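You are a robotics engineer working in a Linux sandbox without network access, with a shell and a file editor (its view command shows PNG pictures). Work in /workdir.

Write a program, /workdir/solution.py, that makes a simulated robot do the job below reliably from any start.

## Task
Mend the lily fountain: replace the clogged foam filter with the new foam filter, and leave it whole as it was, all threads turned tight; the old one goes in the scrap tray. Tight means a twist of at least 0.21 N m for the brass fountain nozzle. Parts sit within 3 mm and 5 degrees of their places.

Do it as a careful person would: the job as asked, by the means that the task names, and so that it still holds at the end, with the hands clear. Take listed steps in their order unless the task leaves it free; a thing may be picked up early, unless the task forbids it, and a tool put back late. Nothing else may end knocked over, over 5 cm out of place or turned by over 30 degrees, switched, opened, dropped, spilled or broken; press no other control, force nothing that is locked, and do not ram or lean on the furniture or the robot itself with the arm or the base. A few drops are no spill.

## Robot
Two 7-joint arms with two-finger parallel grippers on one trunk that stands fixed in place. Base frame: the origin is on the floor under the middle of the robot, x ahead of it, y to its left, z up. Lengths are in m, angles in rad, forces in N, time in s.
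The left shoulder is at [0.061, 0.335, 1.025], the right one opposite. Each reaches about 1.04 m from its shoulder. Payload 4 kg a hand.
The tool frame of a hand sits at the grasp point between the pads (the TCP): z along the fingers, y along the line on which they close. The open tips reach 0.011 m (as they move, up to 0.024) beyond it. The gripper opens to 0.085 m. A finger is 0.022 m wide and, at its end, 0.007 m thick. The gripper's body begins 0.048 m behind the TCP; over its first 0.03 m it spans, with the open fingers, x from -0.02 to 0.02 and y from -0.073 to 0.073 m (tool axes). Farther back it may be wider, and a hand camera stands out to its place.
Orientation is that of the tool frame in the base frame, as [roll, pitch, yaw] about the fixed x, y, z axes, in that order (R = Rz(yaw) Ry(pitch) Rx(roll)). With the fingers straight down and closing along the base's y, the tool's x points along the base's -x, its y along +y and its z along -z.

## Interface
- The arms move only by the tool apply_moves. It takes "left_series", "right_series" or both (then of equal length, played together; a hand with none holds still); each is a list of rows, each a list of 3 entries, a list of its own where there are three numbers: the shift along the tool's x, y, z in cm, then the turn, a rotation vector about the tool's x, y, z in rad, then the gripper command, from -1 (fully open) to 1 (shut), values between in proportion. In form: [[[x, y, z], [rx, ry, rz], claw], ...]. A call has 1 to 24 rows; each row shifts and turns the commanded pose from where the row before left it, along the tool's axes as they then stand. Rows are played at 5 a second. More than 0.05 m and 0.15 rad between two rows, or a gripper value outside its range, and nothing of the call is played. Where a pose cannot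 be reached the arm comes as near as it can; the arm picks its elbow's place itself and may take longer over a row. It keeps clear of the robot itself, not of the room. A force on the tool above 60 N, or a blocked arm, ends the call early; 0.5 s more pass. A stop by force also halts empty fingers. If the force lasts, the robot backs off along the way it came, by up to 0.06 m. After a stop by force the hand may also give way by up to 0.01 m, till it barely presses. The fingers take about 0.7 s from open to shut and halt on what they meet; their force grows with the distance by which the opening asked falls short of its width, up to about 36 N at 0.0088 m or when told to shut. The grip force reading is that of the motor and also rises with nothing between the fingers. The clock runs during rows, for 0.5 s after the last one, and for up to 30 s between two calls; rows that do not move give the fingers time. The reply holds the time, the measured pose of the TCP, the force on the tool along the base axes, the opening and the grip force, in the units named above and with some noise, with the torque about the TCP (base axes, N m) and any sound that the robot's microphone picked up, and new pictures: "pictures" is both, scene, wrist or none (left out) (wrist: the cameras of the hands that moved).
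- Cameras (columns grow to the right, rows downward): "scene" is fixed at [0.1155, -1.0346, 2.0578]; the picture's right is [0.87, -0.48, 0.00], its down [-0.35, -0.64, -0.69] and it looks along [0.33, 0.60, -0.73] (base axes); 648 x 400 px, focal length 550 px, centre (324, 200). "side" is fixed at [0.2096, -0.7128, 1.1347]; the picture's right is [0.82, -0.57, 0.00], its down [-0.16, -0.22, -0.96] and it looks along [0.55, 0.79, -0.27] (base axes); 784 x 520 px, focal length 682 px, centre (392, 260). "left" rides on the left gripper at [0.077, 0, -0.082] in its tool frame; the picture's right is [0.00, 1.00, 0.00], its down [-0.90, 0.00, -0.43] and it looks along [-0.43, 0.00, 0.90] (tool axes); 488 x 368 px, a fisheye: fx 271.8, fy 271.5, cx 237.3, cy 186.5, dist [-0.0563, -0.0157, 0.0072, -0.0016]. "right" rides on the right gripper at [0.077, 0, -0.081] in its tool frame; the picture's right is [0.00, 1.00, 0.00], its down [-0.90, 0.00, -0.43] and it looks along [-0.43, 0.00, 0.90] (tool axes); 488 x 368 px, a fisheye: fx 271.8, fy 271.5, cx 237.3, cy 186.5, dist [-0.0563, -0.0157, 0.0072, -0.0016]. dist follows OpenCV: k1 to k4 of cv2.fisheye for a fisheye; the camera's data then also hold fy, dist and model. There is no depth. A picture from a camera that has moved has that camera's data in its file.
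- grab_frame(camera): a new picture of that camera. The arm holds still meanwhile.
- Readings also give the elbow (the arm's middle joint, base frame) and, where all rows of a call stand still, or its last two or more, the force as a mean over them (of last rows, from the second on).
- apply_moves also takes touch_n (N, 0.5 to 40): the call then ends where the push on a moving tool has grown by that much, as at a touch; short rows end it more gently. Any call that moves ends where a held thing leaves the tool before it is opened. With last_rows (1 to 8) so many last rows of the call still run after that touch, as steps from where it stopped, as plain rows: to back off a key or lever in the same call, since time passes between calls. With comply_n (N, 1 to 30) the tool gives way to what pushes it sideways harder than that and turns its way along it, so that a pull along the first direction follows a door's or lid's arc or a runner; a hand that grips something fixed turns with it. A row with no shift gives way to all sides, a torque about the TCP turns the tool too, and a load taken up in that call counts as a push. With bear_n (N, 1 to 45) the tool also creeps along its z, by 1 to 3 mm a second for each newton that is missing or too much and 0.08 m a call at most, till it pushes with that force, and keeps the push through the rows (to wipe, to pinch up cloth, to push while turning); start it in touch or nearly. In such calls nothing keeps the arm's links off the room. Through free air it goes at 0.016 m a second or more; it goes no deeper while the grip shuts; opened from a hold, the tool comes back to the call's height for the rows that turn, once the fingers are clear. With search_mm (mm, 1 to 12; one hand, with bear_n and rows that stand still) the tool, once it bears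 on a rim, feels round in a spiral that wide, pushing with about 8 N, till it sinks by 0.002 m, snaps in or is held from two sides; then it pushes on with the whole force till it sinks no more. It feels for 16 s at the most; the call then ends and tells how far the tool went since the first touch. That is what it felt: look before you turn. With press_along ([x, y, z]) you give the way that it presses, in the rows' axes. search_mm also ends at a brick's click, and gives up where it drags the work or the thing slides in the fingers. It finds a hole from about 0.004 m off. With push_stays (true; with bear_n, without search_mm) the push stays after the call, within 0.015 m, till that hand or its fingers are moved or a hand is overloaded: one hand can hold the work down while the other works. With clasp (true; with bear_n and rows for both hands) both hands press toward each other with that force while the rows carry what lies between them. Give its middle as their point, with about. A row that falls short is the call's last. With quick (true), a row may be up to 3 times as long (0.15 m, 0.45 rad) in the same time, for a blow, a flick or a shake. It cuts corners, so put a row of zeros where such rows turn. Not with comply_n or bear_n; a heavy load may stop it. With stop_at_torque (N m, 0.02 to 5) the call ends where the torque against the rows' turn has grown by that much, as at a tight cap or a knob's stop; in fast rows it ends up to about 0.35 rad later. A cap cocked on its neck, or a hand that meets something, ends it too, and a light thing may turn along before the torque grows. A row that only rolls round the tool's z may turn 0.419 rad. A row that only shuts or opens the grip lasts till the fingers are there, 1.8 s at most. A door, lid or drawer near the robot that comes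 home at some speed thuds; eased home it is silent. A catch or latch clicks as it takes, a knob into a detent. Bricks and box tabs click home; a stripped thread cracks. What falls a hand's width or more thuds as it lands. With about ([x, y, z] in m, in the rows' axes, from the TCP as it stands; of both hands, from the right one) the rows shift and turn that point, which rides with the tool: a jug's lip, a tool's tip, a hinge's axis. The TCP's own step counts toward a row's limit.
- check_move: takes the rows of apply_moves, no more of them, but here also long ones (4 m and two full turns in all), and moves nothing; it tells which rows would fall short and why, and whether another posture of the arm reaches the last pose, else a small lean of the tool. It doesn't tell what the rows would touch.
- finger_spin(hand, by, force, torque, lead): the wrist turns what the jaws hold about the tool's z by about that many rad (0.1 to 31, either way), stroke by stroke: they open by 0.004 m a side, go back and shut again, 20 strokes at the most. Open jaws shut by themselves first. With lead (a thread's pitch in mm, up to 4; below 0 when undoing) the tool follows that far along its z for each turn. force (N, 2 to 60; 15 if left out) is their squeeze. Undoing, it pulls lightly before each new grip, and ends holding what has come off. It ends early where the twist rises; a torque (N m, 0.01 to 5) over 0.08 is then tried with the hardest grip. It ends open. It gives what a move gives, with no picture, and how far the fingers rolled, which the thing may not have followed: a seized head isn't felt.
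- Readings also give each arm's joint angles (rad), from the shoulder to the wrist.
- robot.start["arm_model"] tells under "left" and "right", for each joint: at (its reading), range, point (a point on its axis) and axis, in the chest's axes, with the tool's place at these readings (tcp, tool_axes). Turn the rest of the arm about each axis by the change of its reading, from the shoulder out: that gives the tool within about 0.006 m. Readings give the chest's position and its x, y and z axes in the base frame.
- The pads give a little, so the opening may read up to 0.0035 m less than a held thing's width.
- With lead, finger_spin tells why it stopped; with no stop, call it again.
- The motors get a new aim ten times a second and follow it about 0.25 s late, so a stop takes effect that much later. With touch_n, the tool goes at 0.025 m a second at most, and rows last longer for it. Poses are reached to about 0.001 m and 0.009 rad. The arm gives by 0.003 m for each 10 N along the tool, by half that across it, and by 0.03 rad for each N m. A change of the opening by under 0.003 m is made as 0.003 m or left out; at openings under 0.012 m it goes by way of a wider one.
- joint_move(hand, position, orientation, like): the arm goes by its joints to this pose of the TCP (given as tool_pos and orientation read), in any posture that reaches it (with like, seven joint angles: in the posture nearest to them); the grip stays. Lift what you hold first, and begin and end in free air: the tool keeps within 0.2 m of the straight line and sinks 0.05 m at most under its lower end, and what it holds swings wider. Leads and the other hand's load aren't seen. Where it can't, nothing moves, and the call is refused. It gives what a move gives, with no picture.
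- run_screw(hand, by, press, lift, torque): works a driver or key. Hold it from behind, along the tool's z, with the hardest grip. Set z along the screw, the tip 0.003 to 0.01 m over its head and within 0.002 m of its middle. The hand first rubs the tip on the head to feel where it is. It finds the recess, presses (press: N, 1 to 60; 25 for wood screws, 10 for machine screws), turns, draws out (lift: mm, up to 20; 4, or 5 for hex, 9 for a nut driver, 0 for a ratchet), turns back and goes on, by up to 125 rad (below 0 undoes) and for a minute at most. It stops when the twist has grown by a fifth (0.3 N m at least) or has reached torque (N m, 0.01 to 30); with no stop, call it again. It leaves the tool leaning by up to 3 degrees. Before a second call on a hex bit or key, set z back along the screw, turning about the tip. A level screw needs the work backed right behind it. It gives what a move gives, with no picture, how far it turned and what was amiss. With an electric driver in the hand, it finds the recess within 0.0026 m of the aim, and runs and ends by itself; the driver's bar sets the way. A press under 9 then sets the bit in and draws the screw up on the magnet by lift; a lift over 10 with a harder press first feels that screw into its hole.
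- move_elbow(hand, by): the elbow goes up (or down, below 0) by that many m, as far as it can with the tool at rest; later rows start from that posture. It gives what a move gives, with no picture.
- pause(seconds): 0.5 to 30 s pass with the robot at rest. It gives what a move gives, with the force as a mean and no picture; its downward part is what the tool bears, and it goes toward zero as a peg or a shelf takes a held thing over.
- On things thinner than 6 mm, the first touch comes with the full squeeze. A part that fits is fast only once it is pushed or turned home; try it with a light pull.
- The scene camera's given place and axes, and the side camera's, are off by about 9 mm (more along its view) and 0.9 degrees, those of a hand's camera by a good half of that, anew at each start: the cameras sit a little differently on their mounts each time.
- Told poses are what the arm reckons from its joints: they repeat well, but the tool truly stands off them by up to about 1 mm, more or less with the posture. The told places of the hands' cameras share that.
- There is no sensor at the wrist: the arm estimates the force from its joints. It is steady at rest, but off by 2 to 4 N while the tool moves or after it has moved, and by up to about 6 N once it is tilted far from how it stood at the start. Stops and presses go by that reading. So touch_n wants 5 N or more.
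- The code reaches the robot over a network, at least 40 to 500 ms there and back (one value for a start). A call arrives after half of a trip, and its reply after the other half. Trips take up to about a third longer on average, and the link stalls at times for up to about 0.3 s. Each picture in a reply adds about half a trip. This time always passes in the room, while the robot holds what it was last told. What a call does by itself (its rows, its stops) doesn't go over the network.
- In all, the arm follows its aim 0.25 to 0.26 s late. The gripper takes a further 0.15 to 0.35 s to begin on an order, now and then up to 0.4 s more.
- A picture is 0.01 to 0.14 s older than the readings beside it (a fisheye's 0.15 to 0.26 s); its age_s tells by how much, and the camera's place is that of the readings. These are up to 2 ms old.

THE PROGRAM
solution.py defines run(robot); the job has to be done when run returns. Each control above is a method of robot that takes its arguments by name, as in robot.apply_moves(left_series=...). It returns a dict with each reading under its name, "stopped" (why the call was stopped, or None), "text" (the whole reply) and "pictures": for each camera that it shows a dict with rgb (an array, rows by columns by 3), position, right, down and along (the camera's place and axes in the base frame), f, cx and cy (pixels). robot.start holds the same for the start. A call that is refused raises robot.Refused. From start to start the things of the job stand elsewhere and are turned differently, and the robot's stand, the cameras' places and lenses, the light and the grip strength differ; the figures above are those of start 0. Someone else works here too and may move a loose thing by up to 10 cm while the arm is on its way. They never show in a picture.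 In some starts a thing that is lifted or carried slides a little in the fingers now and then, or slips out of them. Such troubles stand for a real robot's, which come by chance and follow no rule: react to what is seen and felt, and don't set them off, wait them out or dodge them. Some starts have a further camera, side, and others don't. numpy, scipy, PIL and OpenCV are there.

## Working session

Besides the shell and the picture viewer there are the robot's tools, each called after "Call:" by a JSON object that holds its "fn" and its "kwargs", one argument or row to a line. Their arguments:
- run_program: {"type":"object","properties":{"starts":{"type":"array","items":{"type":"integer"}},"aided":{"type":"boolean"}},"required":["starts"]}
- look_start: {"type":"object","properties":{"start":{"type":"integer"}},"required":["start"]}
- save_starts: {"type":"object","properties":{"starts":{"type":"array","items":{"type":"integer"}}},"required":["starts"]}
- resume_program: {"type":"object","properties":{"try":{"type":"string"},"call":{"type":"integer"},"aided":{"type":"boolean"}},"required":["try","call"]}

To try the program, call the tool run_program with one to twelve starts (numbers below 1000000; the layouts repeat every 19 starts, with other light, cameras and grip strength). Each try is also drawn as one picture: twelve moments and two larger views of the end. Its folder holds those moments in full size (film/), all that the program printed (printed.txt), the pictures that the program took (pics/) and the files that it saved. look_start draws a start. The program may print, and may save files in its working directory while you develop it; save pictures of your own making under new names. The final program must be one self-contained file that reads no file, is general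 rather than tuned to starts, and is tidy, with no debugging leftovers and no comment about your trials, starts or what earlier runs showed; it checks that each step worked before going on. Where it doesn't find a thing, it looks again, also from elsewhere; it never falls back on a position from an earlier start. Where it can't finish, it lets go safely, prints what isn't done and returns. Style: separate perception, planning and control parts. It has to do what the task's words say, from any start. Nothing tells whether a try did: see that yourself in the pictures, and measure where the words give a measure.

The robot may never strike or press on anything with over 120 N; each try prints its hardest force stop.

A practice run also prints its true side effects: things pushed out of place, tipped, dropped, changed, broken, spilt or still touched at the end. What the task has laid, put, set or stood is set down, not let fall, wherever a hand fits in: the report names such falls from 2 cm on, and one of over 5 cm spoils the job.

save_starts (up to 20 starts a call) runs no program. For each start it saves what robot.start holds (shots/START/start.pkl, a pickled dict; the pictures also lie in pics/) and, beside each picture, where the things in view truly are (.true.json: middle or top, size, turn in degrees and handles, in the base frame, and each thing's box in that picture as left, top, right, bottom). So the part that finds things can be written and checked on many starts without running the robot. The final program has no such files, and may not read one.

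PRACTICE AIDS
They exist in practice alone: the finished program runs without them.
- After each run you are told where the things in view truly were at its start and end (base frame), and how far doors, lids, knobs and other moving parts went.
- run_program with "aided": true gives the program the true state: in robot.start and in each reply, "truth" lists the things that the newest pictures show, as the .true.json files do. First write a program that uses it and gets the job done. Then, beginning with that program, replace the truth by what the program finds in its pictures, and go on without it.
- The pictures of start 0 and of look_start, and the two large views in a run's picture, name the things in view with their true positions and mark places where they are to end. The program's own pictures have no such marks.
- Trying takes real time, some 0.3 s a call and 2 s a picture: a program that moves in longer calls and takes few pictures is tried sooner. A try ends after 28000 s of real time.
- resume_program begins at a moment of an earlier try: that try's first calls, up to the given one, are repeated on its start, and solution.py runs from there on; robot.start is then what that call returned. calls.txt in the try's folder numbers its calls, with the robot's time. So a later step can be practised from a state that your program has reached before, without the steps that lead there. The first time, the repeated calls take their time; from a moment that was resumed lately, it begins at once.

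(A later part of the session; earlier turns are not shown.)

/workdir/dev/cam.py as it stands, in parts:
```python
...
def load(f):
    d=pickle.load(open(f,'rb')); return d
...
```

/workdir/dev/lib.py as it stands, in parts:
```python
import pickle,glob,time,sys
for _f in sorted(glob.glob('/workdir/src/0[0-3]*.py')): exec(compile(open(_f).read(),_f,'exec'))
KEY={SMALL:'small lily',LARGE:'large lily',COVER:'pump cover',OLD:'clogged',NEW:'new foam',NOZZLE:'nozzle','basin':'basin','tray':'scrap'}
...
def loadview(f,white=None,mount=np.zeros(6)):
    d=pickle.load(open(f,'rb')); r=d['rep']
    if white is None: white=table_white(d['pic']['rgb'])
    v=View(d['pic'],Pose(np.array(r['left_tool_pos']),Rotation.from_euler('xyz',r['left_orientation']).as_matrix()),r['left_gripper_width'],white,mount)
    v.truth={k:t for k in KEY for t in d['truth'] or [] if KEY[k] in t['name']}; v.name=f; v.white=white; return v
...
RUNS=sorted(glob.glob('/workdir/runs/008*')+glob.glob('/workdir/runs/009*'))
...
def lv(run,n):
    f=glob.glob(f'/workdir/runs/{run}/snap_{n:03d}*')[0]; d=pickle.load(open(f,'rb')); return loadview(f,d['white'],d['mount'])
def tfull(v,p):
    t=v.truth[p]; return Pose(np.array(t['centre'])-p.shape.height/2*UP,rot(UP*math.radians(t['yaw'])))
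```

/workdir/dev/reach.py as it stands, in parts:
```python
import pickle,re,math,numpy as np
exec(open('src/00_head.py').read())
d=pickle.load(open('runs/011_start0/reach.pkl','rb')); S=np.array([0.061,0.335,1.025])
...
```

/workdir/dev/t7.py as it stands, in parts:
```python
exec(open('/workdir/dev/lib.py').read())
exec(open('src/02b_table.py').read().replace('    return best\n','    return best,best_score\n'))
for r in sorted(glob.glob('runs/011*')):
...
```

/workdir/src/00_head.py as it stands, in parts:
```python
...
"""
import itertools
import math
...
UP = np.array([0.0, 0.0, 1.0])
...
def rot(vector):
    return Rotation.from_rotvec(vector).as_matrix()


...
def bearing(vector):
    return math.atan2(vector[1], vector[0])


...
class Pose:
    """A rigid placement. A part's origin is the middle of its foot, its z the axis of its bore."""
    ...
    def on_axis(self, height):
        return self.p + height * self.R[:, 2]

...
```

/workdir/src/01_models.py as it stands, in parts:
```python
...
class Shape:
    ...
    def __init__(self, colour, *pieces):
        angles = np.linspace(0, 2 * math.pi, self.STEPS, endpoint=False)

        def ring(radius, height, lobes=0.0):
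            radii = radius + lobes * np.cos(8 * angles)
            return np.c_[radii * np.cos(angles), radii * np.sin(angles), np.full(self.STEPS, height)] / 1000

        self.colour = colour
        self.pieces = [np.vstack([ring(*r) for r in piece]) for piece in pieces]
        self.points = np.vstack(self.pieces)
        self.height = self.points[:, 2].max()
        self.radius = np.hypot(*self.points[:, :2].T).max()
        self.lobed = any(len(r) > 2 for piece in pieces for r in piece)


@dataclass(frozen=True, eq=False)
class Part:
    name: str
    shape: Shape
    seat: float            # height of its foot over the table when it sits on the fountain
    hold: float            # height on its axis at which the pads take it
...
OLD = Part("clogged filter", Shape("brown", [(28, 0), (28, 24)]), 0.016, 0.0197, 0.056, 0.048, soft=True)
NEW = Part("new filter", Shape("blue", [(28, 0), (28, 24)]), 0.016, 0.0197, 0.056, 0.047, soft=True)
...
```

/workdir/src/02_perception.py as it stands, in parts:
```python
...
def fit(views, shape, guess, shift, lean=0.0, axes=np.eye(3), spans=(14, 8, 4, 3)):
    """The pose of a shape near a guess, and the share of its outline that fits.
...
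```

View /tmp/a.png

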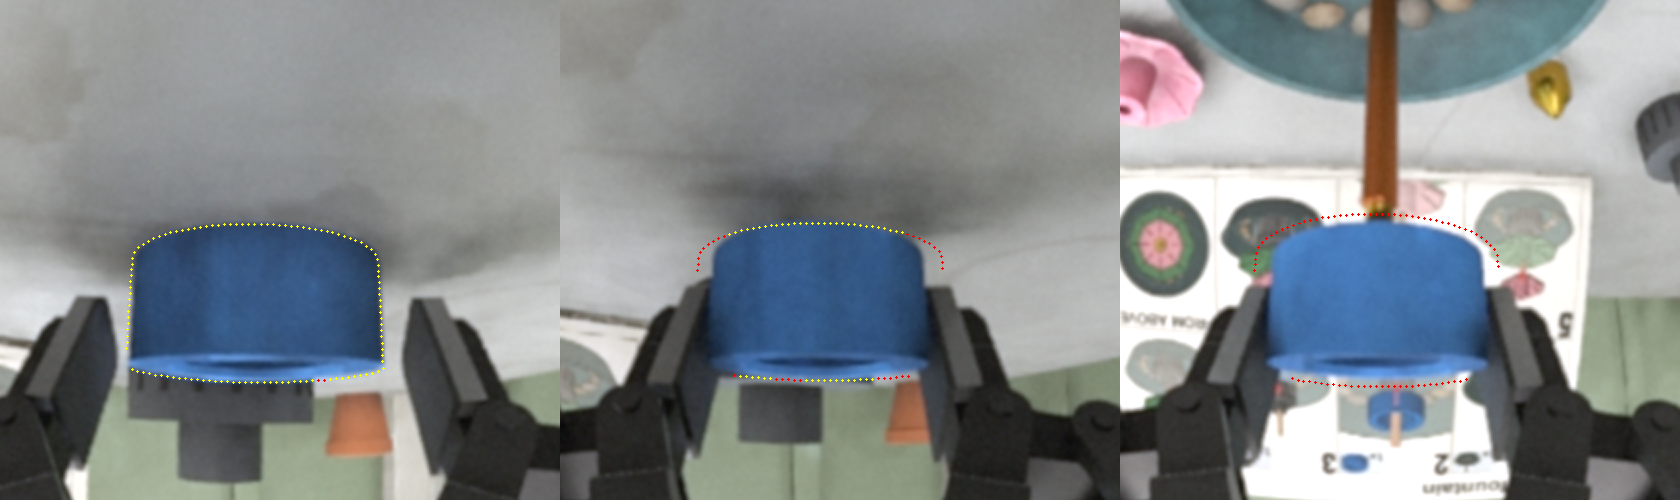

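```bash
cd /workdir; cat > dev/ed.py <<'E'
def rep(f,a,b,n=1):
    p='/workdir/src/'+f; s=open(p).read(); assert s.count(a)>=1,(f,a[:60]); assert n!=1 or s.count(a)==1,('multi',a[:60]); open(p,'w').write(s.replace(a,b))
def repdef(f,name,new):
    import re
    p='/workdir/src/'+f; L=open(p).read().split('\n')
    i=[k for k,l in enumerate(L) if re.match(r'\s*def '+name+r'\(',l)]; assert len(i)==1,(name,i); i=i[0]; ind=len(L[i])-len(L[i].lstrip()); j=i+1
    while j<len(L) and (not L[j].strip() or len(L[j])-len(L[j].lstrip())>ind): j+=1
    while not L[j-1].strip(): j-=1
    L[i:j]=new.strip('\n').split('\n') if new.strip() else []; open(p,'w').write('\n'.join(L))
M,P,T,PL,C,J='01_models.py','02_perception.py','02b_table.py','03_planning.py','04_control.py','05_job.py'
E
python3 - <<'E'
exec(open('/workdir/dev/ed.py').read())
rep('00_head.py','import itertools','import copy\nimport itertools')
rep(M,'''for piece in pieces for r in piece)
''','''for piece in pieces for r in piece)

    def squashed(self, width):
        """The shape pressed to this width along its y."""
        shape = copy.copy(self)
        shape.pieces = [piece * (1, min(width / 2 / self.radius, 1), 1) for piece in self.pieces]
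        return shape
''')
E
cat > /tmp/x.py <<'E'
exec(open('/workdir/dev/lib.py').read())
CAL=pickle.load(open('dev/cal3.pkl','rb')); vs=[(lv('012_start1',n),NEW) for n in (38,39)]+[(loadview(f,*[pickle.load(open(f,'rb'))[k] for k in('white','mount')]),OLD) for f in sorted(glob.glob('runs/012_start3/*check_load*'))[-12:-9]]
for r in RUNS[4:10]:
    for p,n in((NEW,'new_grip'),(OLD,'old_top')):
        for f in glob.glob(r+f'/snap*{n}*'): vs.append((loadview(f,*CAL[r][:2]),p))
for v,p in vs:
    if p not in v.truth: continue
    az=bearing(v.tool.R[:,1])-math.pi/2; A=rot(az*UP); t=Pose(tfull(v,p).p,A); out=[]
    for c in (0,0.001,0.002):
        q,s=fit([v],p.shape.squashed(v.opening+c),t,(0.003,0.0005,0.003),(0,0.05,0),A); out.append('%s %.0f %.2f'%(A.T@(q.on_axis(0.012)-t.on_axis(0.012))*1000,math.degrees(q.lean),s))
    print(p.name[:3],v.opening,v.truth[p]['tilt'],*out,sep=' | ')
E
python3 /tmp/x.py
```

```text
new | 0.0484 | 0 | [ 0.7 -0.4 -0.6] 0 0.95 | [ 2.6 -0.5 -1.1] 1 0.97 | [ 4.3 -0.6 -1.5] 2 0.96
new | 0.0484 | 4 | [ 0.6  0.3 -0.5] 4 1.00 | [ 2.4  0.2 -1.1] 3 1.00 | [ 4.2  0.1 -1.6] 3 1.00
clo | 0.0308 | 0 | [ 2.3 -0.   1.9] 0 0.11 | [ 2.3 -0.   1.8] 0 0.11 | [2.1 0.  1.6] 0 0.18
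new | 0.0524 | 0 | [-0.4 -0.  -0.7] 0 1.00 | [ 1.2  0.  -1.1] 0 1.00 | [ 2.8  0.1 -1.5] 1 1.00
clo | 0.0551 | 0 | [-0.9 -1.  -0.5] 1 0.97 | [ 0.5 -0.9 -0.8] 1 0.97 | [ 0.5 -0.9 -0.8] 1 0.97
new | 0.0512 | 0 | [-3.3  0.2 -0.7] 2 1.00 | [-1.7  0.2 -1.1] 1 1.00 | [-0.   0.2 -1.4] 0 1.00
clo | 0.0542 | 0 | [-3.4  0.1 -0.1] 1 0.93 | [-1.9  0.  -0.4] 1 0.93 | [-0.5  0.  -0.7] 0 0.92
new | 0.0515 | 0 | [-5.1 -0.2  6.7] 8 0.94 | [-4.1 -0.3  5.4] 7 0.97 | [-2.9 -0.3  3.9] 5 1.00
clo | 0.0551 | 0 | [ 1.3 -0.3 -1.8] 3 1.00 | [ 2.6 -0.4 -2.1] 3 1.00 | [ 2.6 -0.4 -2.1] 3 1.00
new | 0.0525 | 0 | [-1.   0.3  0.4] 1 0.99 | [0.1 0.3 0.4] 0 1.00 | [1.7 0.5 0.2] 0 1.00
clo | 0.0561 | 0 | [0.2 0.5 0.8] 0 0.99 | [0.2 0.5 0.8] 0 0.99 | [0.2 0.5 0.8] 0 0.99
new | 0.0508 | 0 | [ 4.4 -0.2 -0.7] 1 0.99 | [ 5.1 -0.2 -0.8] 1 0.96 | [ 5.6 -0.2 -0.8] 1 0.93
clo | 0.054 | 0 | [-2.4 -0.7  0.5] 1 0.93 | [-0.8 -0.7  0.2] 1 0.90 | [ 1.  -0.7 -0.2] 0 0.94
new | 0.0512 | 0 | [-2.2 -0.4 -0. ] 1 0.99 | [-0.4 -0.4 -0.5] 0 0.99 | [ 1.4 -0.4 -1. ] 0 0.99
clo | 0.0559 | 0 | [ 0.4 -0.1 -1.5] 0 0.87 | [ 0.5 -0.1 -1.5] 0 0.90 | [ 0.5 -0.1 -1.5] 0 0.90
```

```bash
cd /workdir; wc -l src/*.py; cat src/00_head.py src/01_models.py
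```

```text
   86 src/00_head.py
  117 src/01_models.py
  249 src/02_perception.py
  111 src/02b_table.py
  279 src/03_planning.py
  336 src/04_control.py
  335 src/05_job.py
 1513 total
"""Mend the lily fountain: change its foam filter and put it together again.

The file has four parts: what is known of the things (models), perception, planning and control.
Lengths are in m and angles in rad, in the robot's base frame unless said otherwise.
"""
import copy
import itertools
import math
from dataclasses import dataclass, field, replace
from functools import cached_property, lru_cache

import cv2
import numpy as np
from scipy import ndimage
from scipy.optimize import least_squares
from scipy.spatial.transform import Rotation

UP = np.array([0.0, 0.0, 1.0])


class Failure(Exception):
    """A step of the job could not be done."""


class Lost(Exception):
    """The held part has left the fingers."""


def rot(vector):
    return Rotation.from_rotvec(vector).as_matrix()


def rotvec(matrix):
    return Rotation.from_matrix(matrix).as_rotvec()


def heading(angle):
    return np.array([math.cos(angle), math.sin(angle), 0.0])


def bearing(vector):
    return math.atan2(vector[1], vector[0])


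def wrap(angle, period=2 * math.pi):
    return (angle + period / 2) % period - period / 2


def flat(vector):
    return np.array([vector[0], vector[1], 0.0])


def norm(vector):
    return float(np.linalg.norm(vector))


@dataclass
class Pose:
    """A rigid placement. A part's origin is the middle of its foot, its z the axis of its bore."""
    p: np.ndarray
    R: np.ndarray = field(default_factory=lambda: np.eye(3))

    def __matmul__(self, other):
        return Pose(self.p + self.R @ other.p, self.R @ other.R)

    def inverse(self):
        return Pose(-self.R.T @ self.p, self.R.T)

    def apply(self, points):
        return points @ self.R.T + self.p

    def moved(self, shift):
        return Pose(self.p + shift, self.R)

    def turned(self, vector, about):
        turn = rot(vector)
        return Pose(about + turn @ (self.p - about), turn @ self.R)

    def on_axis(self, height):
        return self.p + height * self.R[:, 2]

    @property
    def lean(self):
        return math.acos(np.clip(self.R[2, 2], -1, 1))



# ------------------------------------------------------------------------------------- models

class Shape:
    """A round body made of convex pieces, each given by its rings.

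    A ring is (radius, height) in mm; a third figure is the depth of the eight lobes of a rim.
    """
    STEPS = 64

    def __init__(self, colour, *pieces):
        angles = np.linspace(0, 2 * math.pi, self.STEPS, endpoint=False)

        def ring(radius, height, lobes=0.0):
            radii = radius + lobes * np.cos(8 * angles)
            return np.c_[radii * np.cos(angles), radii * np.sin(angles), np.full(self.STEPS, height)] / 1000

        self.colour = colour
        self.pieces = [np.vstack([ring(*r) for r in piece]) for piece in pieces]
        self.points = np.vstack(self.pieces)
        self.height = self.points[:, 2].max()
        self.radius = np.hypot(*self.points[:, :2].T).max()
        self.lobed = any(len(r) > 2 for piece in pieces for r in piece)

    def squashed(self, width):
        """The shape pressed to this width along its y."""
        shape = copy.copy(self)
        shape.pieces = [piece * (1, min(width / 2 / self.radius, 1), 1) for piece in self.pieces]
        return shape


@dataclass(frozen=True, eq=False)
class Part:
    name: str
    shape: Shape
    seat: float            # height of its foot over the table when it sits on the fountain
    hold: float            # height on its axis at which the pads take it
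    width: float           # its diameter there
    squeeze: float         # the opening asked for to hold it
    tilt: float = 0.75     # the hand leans this much, so that the pipe passes in front of its body
    depth: float = 0.0073  # how far beyond the TCP the pads hold it
    soft: bool = False

    @property
    def opening(self):
        return self.width + (0.014 if self.soft else 0.022)


BASIN = Shape("teal", [(78, 0), (87.6, 15), (94.6, 30), (101.1, 43.1), (100.3, 45)])
OLD = Part("clogged filter", Shape("brown", [(28, 0), (28, 24)]), 0.016, 0.0197, 0.056, 0.048, soft=True)
NEW = Part("new filter", Shape("blue", [(28, 0), (28, 24)]), 0.016, 0.0197, 0.056, 0.047, soft=True)
COVER = Part("pump cover", Shape("black", [(35.2, 0), (35.2, 35), (34.9, 35.8)], [(15.9, 36), (15.9, 57.6)]),
             0.016, 0.0567, 0.032, 0.020)
LARGE = Part("large dish", Shape("green", [(22, 0), (68, 18.9, 2.4), (66.1, 20.8, 2.4)], [(13.9, 10), (13.9, 44.6)]),
             0.074, 0.0386, 0.028, 0.015)
SMALL = Part("small dish", Shape("pink", [(23, 0), (23, 6)], [(23, 6), (46, 19.1, 1.5), (44.2, 20.9, 1.5)],
                                 [(14, 10), (14, 39.9)]), 0.119, 0.0346, 0.028, 0.015)
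NOZZLE = Part("nozzle", Shape("brass", [(13.4, 0), (13.5, 16.7), (10.2, 22), (6.8, 28), (3.3, 34)]),
              0.159, 0.0095, 0.027, 0.0, tilt=0.0, depth=0.015)
FOUND = (OLD, COVER, LARGE, SMALL, NOZZLE)    # on the pipe from the bottom up
MENDED = (NEW, COVER, LARGE, SMALL, NOZZLE)

PIPE_TOP, PIPE_RADIUS = 0.171, 0.005
CORE_TOP, CORE_RADIUS = 0.045, 0.017          # the pump's core, which the filter surrounds
BASIN_FLOOR = 0.008
THREAD_PITCH = 0.00125
TRAY = (0.13, 0.10, 0.022)
TRAY_FLOOR = 0.004

SHOULDER = np.array([0.061, 0.335, 1.025])    # of the left arm, which does the work
UPPER_ARM, FOREARM, WRIST_TO_TCP = 0.4208, 0.3143, 0.31
FULL_OPENING = 0.085
HAND_BODY = np.array([                        # boxes in the tool frame: palm, wrist and camera
    [(-0.022, -0.042, -0.13), (0.022, 0.042, -0.048)],
    [(-0.055, -0.040, -0.115), (0.045, 0.040, -0.077)],
    [(-0.045, -0.045, -0.21), (0.082, 0.045, -0.133)],
    [(0.040, -0.022, -0.133), (0.080, 0.022, -0.085)],
    [(0.075, -0.022, -0.102), (0.097, 0.022, -0.078)]])


def finger_boxes(width):
    """Boxes in the tool frame that hold the pads and their links at this opening."""
    half, tip = width / 2, 0.024 - 0.013 * (width / FULL_OPENING) ** 2
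    one_side = ((0.011, half, half + 0.008, tip - 0.038, tip),
                (0.011, half, half + 0.018, tip - 0.045, tip - 0.022),
                (0.014, half + 0.002, half + 0.031, tip - 0.060, tip - 0.038),
                (0.020, 0.012, max(0.062, half + 0.031), -0.09, tip - 0.055))
    return np.array([[(-x, side * y0, z0), (x, side * y1, z1)] for side in (-1, 1) for x, y0, y1, z0, z1 in one_side])


@dataclass(frozen=True)
class Hand:
    """A pose of the hand whose fingers close along a level line.

    The fingers point straight down at tilt 0 and lean toward the azimuth as the tilt grows; the
    camera is then underneath. The azimuth isn't wrapped, so it also tells how the wrist is wound.
    """
    p: np.ndarray
    azimuth: float
    tilt: float

    @cached_property
    def pose(self):
        return Pose(self.p, rot(self.azimuth * UP) @ rot([0, -self.tilt, 0]) @ np.diag([-1.0, 1.0, -1.0]))

    def moved(self, shift):
        return replace(self, p=self.p + shift)

    def toward(self, other, share):
        return Hand(self.p + share * (other.p - self.p), self.azimuth + share * (other.azimuth - self.azimuth),
                    self.tilt + share * (other.tilt - self.tilt))


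def outward(point):
    """The azimuth from the shoulder to a point."""
    return bearing(point - SHOULDER)
```

```bash
cd /workdir; cat src/02_perception.py src/02b_table.py
```

```text
# --------------------------------------------------------------------------------- perception

def ramp(x, zero, one):
    return np.clip((x - zero) / (one - zero), 0, 1)


# How well a pixel fits each colour, from log(red / green), log(blue / green) and its brightness.
COLOURS = {
    "blue": lambda a, b, v: ramp(a, -0.2, -0.35) * ramp(b, 0.2, 0.33),
    "teal": lambda a, b, v: ramp(a, -0.1, -0.22) * ramp(abs(b - 0.02), 0.2, 0.13),
    "green": lambda a, b, v: ramp(a, -0.17, -0.3) * ramp(b, -0.12, -0.22),
    "pink": lambda a, b, v: ramp(a, 0.15, 0.3) * ramp(b, -0.08, 0.0),
    "brass": lambda a, b, v: ramp(b, -0.35, -0.6) * ramp(a, 0.0, 0.1) * ramp(v, 0.08, 0.14),
    "brown": lambda a, b, v: ramp(abs(a - 0.1), 0.16, 0.09) * ramp(abs(b + 0.52), 0.26, 0.17),
    "black": lambda a, b, v: ramp(np.hypot(a, b + 0.03), 0.22, 0.13) * ramp(v, 0.7, 0.2),
}


def table_white(rgb):
    """The colour of the pale surface that fills most of a picture from above."""
    pixels = rgb[40:230, 60:430].reshape(-1, 3).astype(float)
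    bright = pixels.mean(1) > np.percentile(pixels.mean(1), 40)
    return np.median(pixels[bright & (np.ptp(pixels, axis=1) < 0.4 * pixels.max(1))], axis=0)


def sample(image, uv):
    return cv2.remap(image, uv[..., 0].astype("f4"), uv[..., 1].astype("f4"), cv2.INTER_LINEAR,
                     borderMode=cv2.BORDER_REPLICATE)


class View:
    """A picture of the hand's fisheye camera. The mount is the error of its told place and axes."""

    def __init__(self, picture, tool, opening, white, mount):
        self.lens, self.tool, self.opening = picture, tool, opening
        left, _, right = np.linalg.svd(np.array([picture["right"], picture["down"], picture["along"]]).T)
        self.told = Pose(np.array(picture["position"]), left @ right)
        self.image = (cv2.GaussianBlur(picture["rgb"].astype("f4"), (0, 0), 0.7) + 2) / (white + 2).astype("f4")
        log = np.log(self.image)
        self.chroma = (log[..., 0] - log[..., 1], log[..., 2] - log[..., 1], self.image.max(2))
        self.maps = {}
        self.remount(mount)

    def camera(self, mount):
        return self.told @ Pose(mount[:3], rot(mount[3:6]))

    def remount(self, mount):
        self.pose = self.camera(mount)
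        rows, columns = np.indices(self.image.shape[:2])
        self.hidden = np.hypot(columns - self.lens["cx"], rows - self.lens["cy"]) > 0.96 * self.lens["f"]
        for box in finger_boxes(self.opening):
            self.hide(self.tool.apply(np.array(list(itertools.product(*box.T)))))

    def hide(self, points):
        """Leaves out what lies behind the convex hull of these points."""
        mask = np.zeros(self.hidden.shape, "u1")
        cv2.fillConvexPoly(mask, cv2.convexHull(np.round(self.project(points)).astype("i4")), 1)
        self.hidden |= cv2.dilate(mask, np.ones((9, 9), "u1")) > 0

    def colour(self, name):
        if name not in self.maps:
            self.maps[name] = COLOURS[name](*self.chroma).astype("f4")
        return self.maps[name]

    def distorted(self, angle):
        return angle * np.polyval([*self.lens["dist"][::-1], 1], np.minimum(angle, 1.3) ** 2)

    def pixels(self, points):
        """Projects points given in the camera's frame."""
        radius = np.hypot(points[..., 0], points[..., 1]) + 1e-12
        scale = self.distorted(np.arctan2(radius, points[..., 2])) / radius
        return np.stack([self.lens["cx"] + self.lens["f"] * scale * points[..., 0],
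                         self.lens["cy"] + self.lens["fy"] * scale * points[..., 1]], -1)

    def project(self, points):
        return self.pixels(self.pose.inverse().apply(points))

    def sees(self, uv):
        height, width = self.hidden.shape
        u, v = np.round(uv).astype(int).reshape(-1, 2).T
        seen = (u >= 3) & (u < width - 3) & (v >= 3) & (v < height - 3)
        seen[seen] = ~self.hidden[v[seen], u[seen]]
        return seen.reshape(uv.shape[:-1])

    def ray(self, u, v):
        x, y = (u - self.lens["cx"]) / self.lens["f"], (v - self.lens["cy"]) / self.lens["fy"]
        angles = np.linspace(0, 1.3, 261)
        angle = np.interp(math.hypot(x, y), self.distorted(angles), angles)
        return self.pose.R @ (math.sin(angle) * heading(math.atan2(y, x)) + math.cos(angle) * UP)

    def patches(self, colour, most=4):
        """The rays through the largest patches of a colour."""
        mask = ((self.colour(colour) > 0.5) & ~self.hidden).astype("u1")
        _, _, stats, middles = cv2.connectedComponentsWithStats(cv2.morphologyEx(mask, cv2.MORPH_OPEN, np.ones((3, 3))))
        order = 1 + np.argsort(-stats[1:, cv2.CC_STAT_AREA])
        return [self.ray(*middles[i]) for i in order[:most] if stats[i, cv2.CC_STAT_AREA] >= 20]


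def outline(view, shape, placed):
    """Points along the visible outline of a shape placed in the camera's frame.

    Returns them in the shape's frame, as pixels, and their outward normals in the picture.
    """
    loops = []
    for piece in shape.pieces:
        uv = view.pixels(placed.apply(piece))
        hull = cv2.convexHull(uv.astype("f4"), returnPoints=False)[:, 0]
        hull = np.r_[hull, hull[0]]
        arc = np.r_[0, np.cumsum(np.linalg.norm(np.diff(uv[hull], axis=0), axis=1))]
        along = np.linspace(0, arc[-1], int(np.clip(arc[-1] / 3, 16, 220)), endpoint=False)
        k = np.searchsorted(arc, along, side="right") - 1
        share = ((along - arc[k]) / np.maximum(arc[k + 1] - arc[k], 1e-9))[:, None]
        points = piece[hull[k]] * (1 - share) + piece[hull[k + 1]] * share
        edge = view.pixels(placed.apply(points))
        tangent = np.roll(edge, -1, 0) - np.roll(edge, 1, 0)
        normals = np.c_[tangent[:, 1], -tangent[:, 0]] / (np.linalg.norm(tangent, axis=1)[:, None] + 1e-12)
        on_surface = abs(wrap(hull[k + 1] - hull[k], Shape.STEPS)) <= 2    # no chord from lobe to lobe
        loops.append((points, edge, normals, on_surface))
    kept = []
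    for points, edge, normals, keep in loops:
        keep = keep & view.sees(edge)
        for _, other, other_normals, _ in loops:
            if other is not edge:
                keep &= (edge @ other_normals.T - (other * other_normals).sum(1)).max(1) > 1.0
        kept.append((points[keep], edge[keep], normals[keep]))
    return [np.vstack(column) for column in zip(*kept)]


def find_edges(view, colour, uv, normals, span):
    """How many pixels out along each normal the colour ends, and whether it does so within the span."""
    if not len(uv):
        return np.zeros(0), np.zeros(0, bool)
    step = 0.5
    offsets = np.arange(-span - 4, span + 4 + step, step)
    lines = uv[:, None] + offsets[None, :, None] * normals[:, None]
    profile = ndimage.gaussian_filter1d(sample(view.image, lines), 1.2, axis=1)
    slope = np.linalg.norm(np.gradient(profile, axis=1), axis=2)
    fits = ndimage.uniform_filter1d(sample(view.colour(colour), lines), 5, axis=1)
    contrast = np.roll(fits, 5, 1) - np.roll(fits, -5, 1)
    peak = (slope >= np.roll(slope, 1, 1)) & (slope > np.roll(slope, -1, 1))
    usable = peak & (abs(offsets) <= span) & (contrast > 0.3) & view.sees(lines)
    score = usable * np.sqrt(slope) * contrast * np.exp(-0.5 * (offsets / span) ** 2)
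    rows, best = np.arange(len(uv)), np.clip(score.argmax(1), 1, len(offsets) - 2)
    before, at, after = slope[rows, best - 1], slope[rows, best], slope[rows, best + 1]
    between = np.clip(0.5 * (before - after) / np.minimum(before - 2 * at + after, -1e-9), -1, 1)
    return offsets[best] + step * between, score[rows, best] > 0


def refine(layout, sigma, spans):
    """Fits parameters so that the outlines meet the edges in the pictures, from coarse to fine.

    layout(x) lists (view, shape, its pose in the camera's frame); sigma is how far each parameter
    is expected to stray from 0. Returns the parameters and the share of the outlines that fits.
    """
    sigma = np.array(sigma, float)
    x = np.zeros(len(sigma))
    for span in spans:
        matches, total = [], 0
        for view, shape, placed in layout(x):
            points, uv, normals = outline(view, shape, placed)
            offsets, found = find_edges(view, shape.colour, uv, normals, span)
            matches.append((points[found], (uv + offsets[:, None] * normals)[found], normals[found]))
            total += len(points)

        def misses(x):
            return np.concatenate([((view.pixels(placed.apply(points)) - edges) * normals).sum(1)
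                                   for (view, _, placed), (points, edges, normals) in zip(layout(x), matches)])

        for _ in range(3):
            miss = misses(x)
            slopes = np.array([(misses(x + step) - miss) / 1e-3 for step in np.diag(sigma * 1e-3)])
            weighted = slopes / (1 + (miss / max(0.6, span / 5)) ** 2)
            x = x - sigma * np.linalg.solve(weighted @ slopes.T + np.eye(len(x)), weighted @ miss + x / sigma)
    return x, (abs(misses(x)) < 1.5).sum() / max(total, 20)


def fit(views, shape, guess, shift, lean=0.0, axes=np.eye(3), spans=(14, 8, 4, 3)):
    """The pose of a shape near a guess, and the share of its outline that fits.

    shift and lean are the expected errors along the three axes and about them.
    """
    sigma = np.r_[np.broadcast_to(shift, 3), np.broadcast_to(lean, 3), 0.1 * shape.lobed]
    free = np.flatnonzero(sigma)

    def pose(x):
        full = np.zeros(7)
        full[free] = x
        spun = Pose(guess.p, guess.R @ rot(full[6] * UP))
        return spun.turned(axes @ full[3:6], guess.on_axis(shape.height / 2)).moved(axes @ full[:3])

    def layout(x):
        placed = pose(x)
        return [(view, shape, view.pose.inverse() @ placed) for view in views]

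    x, support = refine(layout, sigma[free], spans)
    return pose(x), support


def fit_lobes(views, shape, guess, shift, lean=0.0):
    """As fit, for a dish whose turn about its axis isn't known yet."""
    guesses = [Pose(guess.p, guess.R @ rot(k * math.pi / 16 * UP)) for k in range(-2, 2)] if shape.lobed else [guess]
    return max((fit(views, shape, g, shift, lean) for g in guesses), key=lambda result: result[1])


def crossings(views, colour):
    """Points where the rays to patches of a colour in two views meet."""
    points = []
    for first, second in itertools.combinations(views, 2):
        for a, b in itertools.product(first.patches(colour), second.patches(colour)):
            s, t = np.linalg.lstsq(np.c_[a, -b], second.pose.p - first.pose.p, rcond=None)[0]
            p, q = first.pose.p + s * a, second.pose.p + t * b
            if a @ b < 0.995 and min(s, t) > 0.05 and norm(p - q) < 0.025:
                points.append((p + q) / 2)
    return points


def find_fountain(views):
    """Roughly where the middle of the whole fountain's foot is, or None."""
    def layout(foot):
        return [(view, shape, view.pose.inverse() @ Pose(foot + seat * UP)) for view in views
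                for shape, seat in ((BASIN, 0.0), (LARGE.shape, LARGE.seat), (SMALL.shape, SMALL.seat))]

    best, best_support = None, 0.2
    for point in crossings(views, SMALL.shape.colour)[:12]:
        guess = point - (SMALL.seat + 0.02) * UP
        shift, support = refine(lambda x: layout(guess + x), [0.02] * 3, (12, 8, 4))
        if support > best_support:
            best, best_support = guess + shift, support
    return best


def calibrate(views, mount, foot, poses):
    """Fits the camera's mount and the fountain's place together, from views of the whole fountain.

    Returns the mount, the foot, the poses of the given parts and the share of the outlines that fits.
    """
    def placed(x):
        return {part: Pose(foot + x[6:9] + part.seat * UP, pose.R @ rot(turn * part.shape.lobed * UP))
                for (part, pose), turn in zip(poses.items(), x[9:])}

    def layout(x):
        things = [(BASIN, Pose(foot + x[6:9]))] + [(part.shape, pose) for part, pose in placed(x).items()]
        cameras = [view.camera(mount + x[:6]).inverse() for view in views]
        return [(view, shape, camera @ pose) for view, camera in zip(views, cameras) for shape, pose in things]

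    x, support = refine(layout, [0.005] * 3 + [0.01] * 3 + [0.01] * 3 + [0.1] * len(poses), (16, 10, 6, 4, 3))
    return mount + x[:6], foot + x[6:9], placed(x), support


CELL, CORNER, CELLS = 0.0025, np.array([0.1, -0.8]), (480, 720)    # a grid over the table; rows go along x


def cell_of(points):
    return tuple(np.clip(np.round((points[..., i] - CORNER[i]) / CELL).astype(int), 0, CELLS[i] - 1) for i in (0, 1))


def grid_points(height):
    rows, columns = np.indices(CELLS)
    return np.dstack([CORNER[0] + CELL * rows, CORNER[1] + CELL * columns, np.full(CELLS, height)])


def disc(radius):
    size = 2 * round(radius / CELL) + 1
    return cv2.getStructuringElement(cv2.MORPH_ELLIPSE, (size, size))


def slopes(image):
    """How fast an image changes from row to row and from column to column."""
    return [cv2.Sobel(image, cv2.CV_32F, *order) / 8 for order in ((0, 1), (1, 0))]


def bare_table(views, foot):
    """The grid cells where the smooth, pale surface on which the fountain stands is seen."""
    points = grid_points(foot[2])
    around = abs(np.linalg.norm(points - foot, axis=2) - 0.18) < 0.05
    bare = np.zeros(CELLS, bool)
    for view in views:
        a, b, brightness = view.chroma
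        smooth = np.hypot(*slopes(np.log(view.image))).mean(2) < 0.022
        pale = (np.hypot(a, b) < 0.13) & (brightness > 0.55) & ~view.hidden
        _, regions = cv2.connectedComponents(cv2.erode((smooth & pale).astype("u1"), np.ones((3, 3))), connectivity=4)
        uv = view.project(points)
        regions = cv2.remap(regions.astype("f4"), uv.astype("f4"), None, cv2.INTER_NEAREST).astype(int) * view.sees(uv)
        counts = np.bincount(regions[around & (regions > 0)], minlength=1)
        if counts.max() > 0.22 * around.sum():
            bare |= regions == counts.argmax()
    return cv2.morphologyEx(bare.astype("u1"), cv2.MORPH_CLOSE, disc(0.015)) > 0


def tray_places(bare, foot):
    """Points of the grid where a thing of the tray's size is surrounded by bare table."""
    points = grid_points(foot[2])
    ring = (disc(0.115) - np.pad(disc(0.09), round(0.025 / CELL))).astype("f4")
    surrounded = cv2.filter2D(bare.astype("f4"), -1, ring / ring.sum()) > 0.5
    return points[surrounded & ~bare & (np.linalg.norm(points - foot, axis=2) > BASIN.radius + TRAY[1] / 2)]


def find_tray(views, places):
    """The tray's pose, by the upper and lower edges of its four walls, or None. Its middle is at one of the places."""
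    if not len(places):
        return None
    table = places[0, 2]
    maps = []
    for view, height in itertools.product(views, (TRAY_FLOOR / 2, TRAY[2])):
        uv = view.project(grid_points(table + height))
        maps.append((*slopes(np.log(sample(view.image.mean(2), uv))), view.sees(uv)))
    along = np.linspace(-0.4, 0.4, 8)[:, None]
    best, best_score = None, 0.25
    for turn in np.arange(0, math.pi, math.pi / 36):
        walls = []
        for k in range(4):
            out, lengthwise = heading(turn + k * math.pi / 2), heading(turn + (k + 1) * math.pi / 2)
            cells = cell_of(places[:, None] + (TRAY[k % 2] / 2 - 0.0015) * out + TRAY[1 - k % 2] * along * lengthwise)
            total = count = 0
            for by_x, by_y, seen in maps:
                slope = np.stack([by_x[cells], by_y[cells]], -1)
                edge = np.clip((abs(slope @ out[:2]) - 2 * abs(slope @ lengthwise[:2])) / 0.06, 0, 1)
                total, count = total + (edge * seen[cells]).sum(1), count + seen[cells].sum(1)
            walls.append(total / np.maximum(count, len(along)))
        scores = np.sort(walls, axis=0).T @ [0.35, 0.3, 0.2, 0.15]    # the faintest wall counts most
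        if scores.max() > best_score:
            best, best_score = Pose(places[scores.argmax()], rot(turn * UP)), scores.max()
    return best


def find_part(views, part, table, ground, hints=()):
    """The likeliest pose of a loose part, however it lies, and the share of its outline that fits.

    Only places over the given ground count, which rules out the drawings on the leaflet.
    """
    shape = part.shape
    middles = crossings(views, shape.colour)
    for view in views:
        middles += [view.pose.p + ray * (table + shape.height / 2 - view.pose.p[2]) / ray[2]
                    for ray in view.patches(shape.colour) if ray[2] < -0.25]
    starts = []
    for middle in middles:
        if ground[cell_of(middle)] and -0.015 < middle[2] - table < 0.21 and all(norm(middle - s) > 0.015 for s in starts):
            starts.append(middle)
    turns = [np.eye(3), rot([math.pi, 0, 0])] + [rot(math.pi / 2 * heading(k * math.pi / 4)) for k in range(8)]
    guesses = [Pose(middle - shape.height / 2 * turn[:, 2], turn) for middle in starts[:8] for turn in turns]
    rough = sorted((fit(views, shape, guess, 0.01, (0.3, 0.3, 0.3), spans=(14, 8, 4)) for guess in [*hints, *guesses]),
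                   key=lambda result: -result[1])
    fine = [fit_lobes(views, shape, pose, 0.005, (0.2, 0.2, 0.2)) for pose, _ in rough[:4]]
    fine = [(pose, support) for pose, support in fine
            if ground[cell_of(pose.p)] and abs(pose.apply(shape.points)[:, 2].min() - table - 0.085) < 0.095]
    pose, support = max(fine, key=lambda result: result[1], default=(None, 0.0))
    if pose is not None and part.soft and pose.lean > math.pi / 2:    # a filter's two ends are alike
        pose = pose @ Pose(shape.height * UP, rot([math.pi, 0, 0]))
    return pose, support


def find_basin(views, near, reach):
    """The foot of the basin within reach of a point on the table, or None."""
    steps = np.arange(-reach, reach + 1e-6, 0.03)
    fits = [fit(views, BASIN, Pose(near + (x, y, 0)), (0.02, 0.02, 0)) for x in steps for y in steps]
    pose, support = max(fits, key=lambda result: result[1])
    return pose.p if support > 0.25 else None
```

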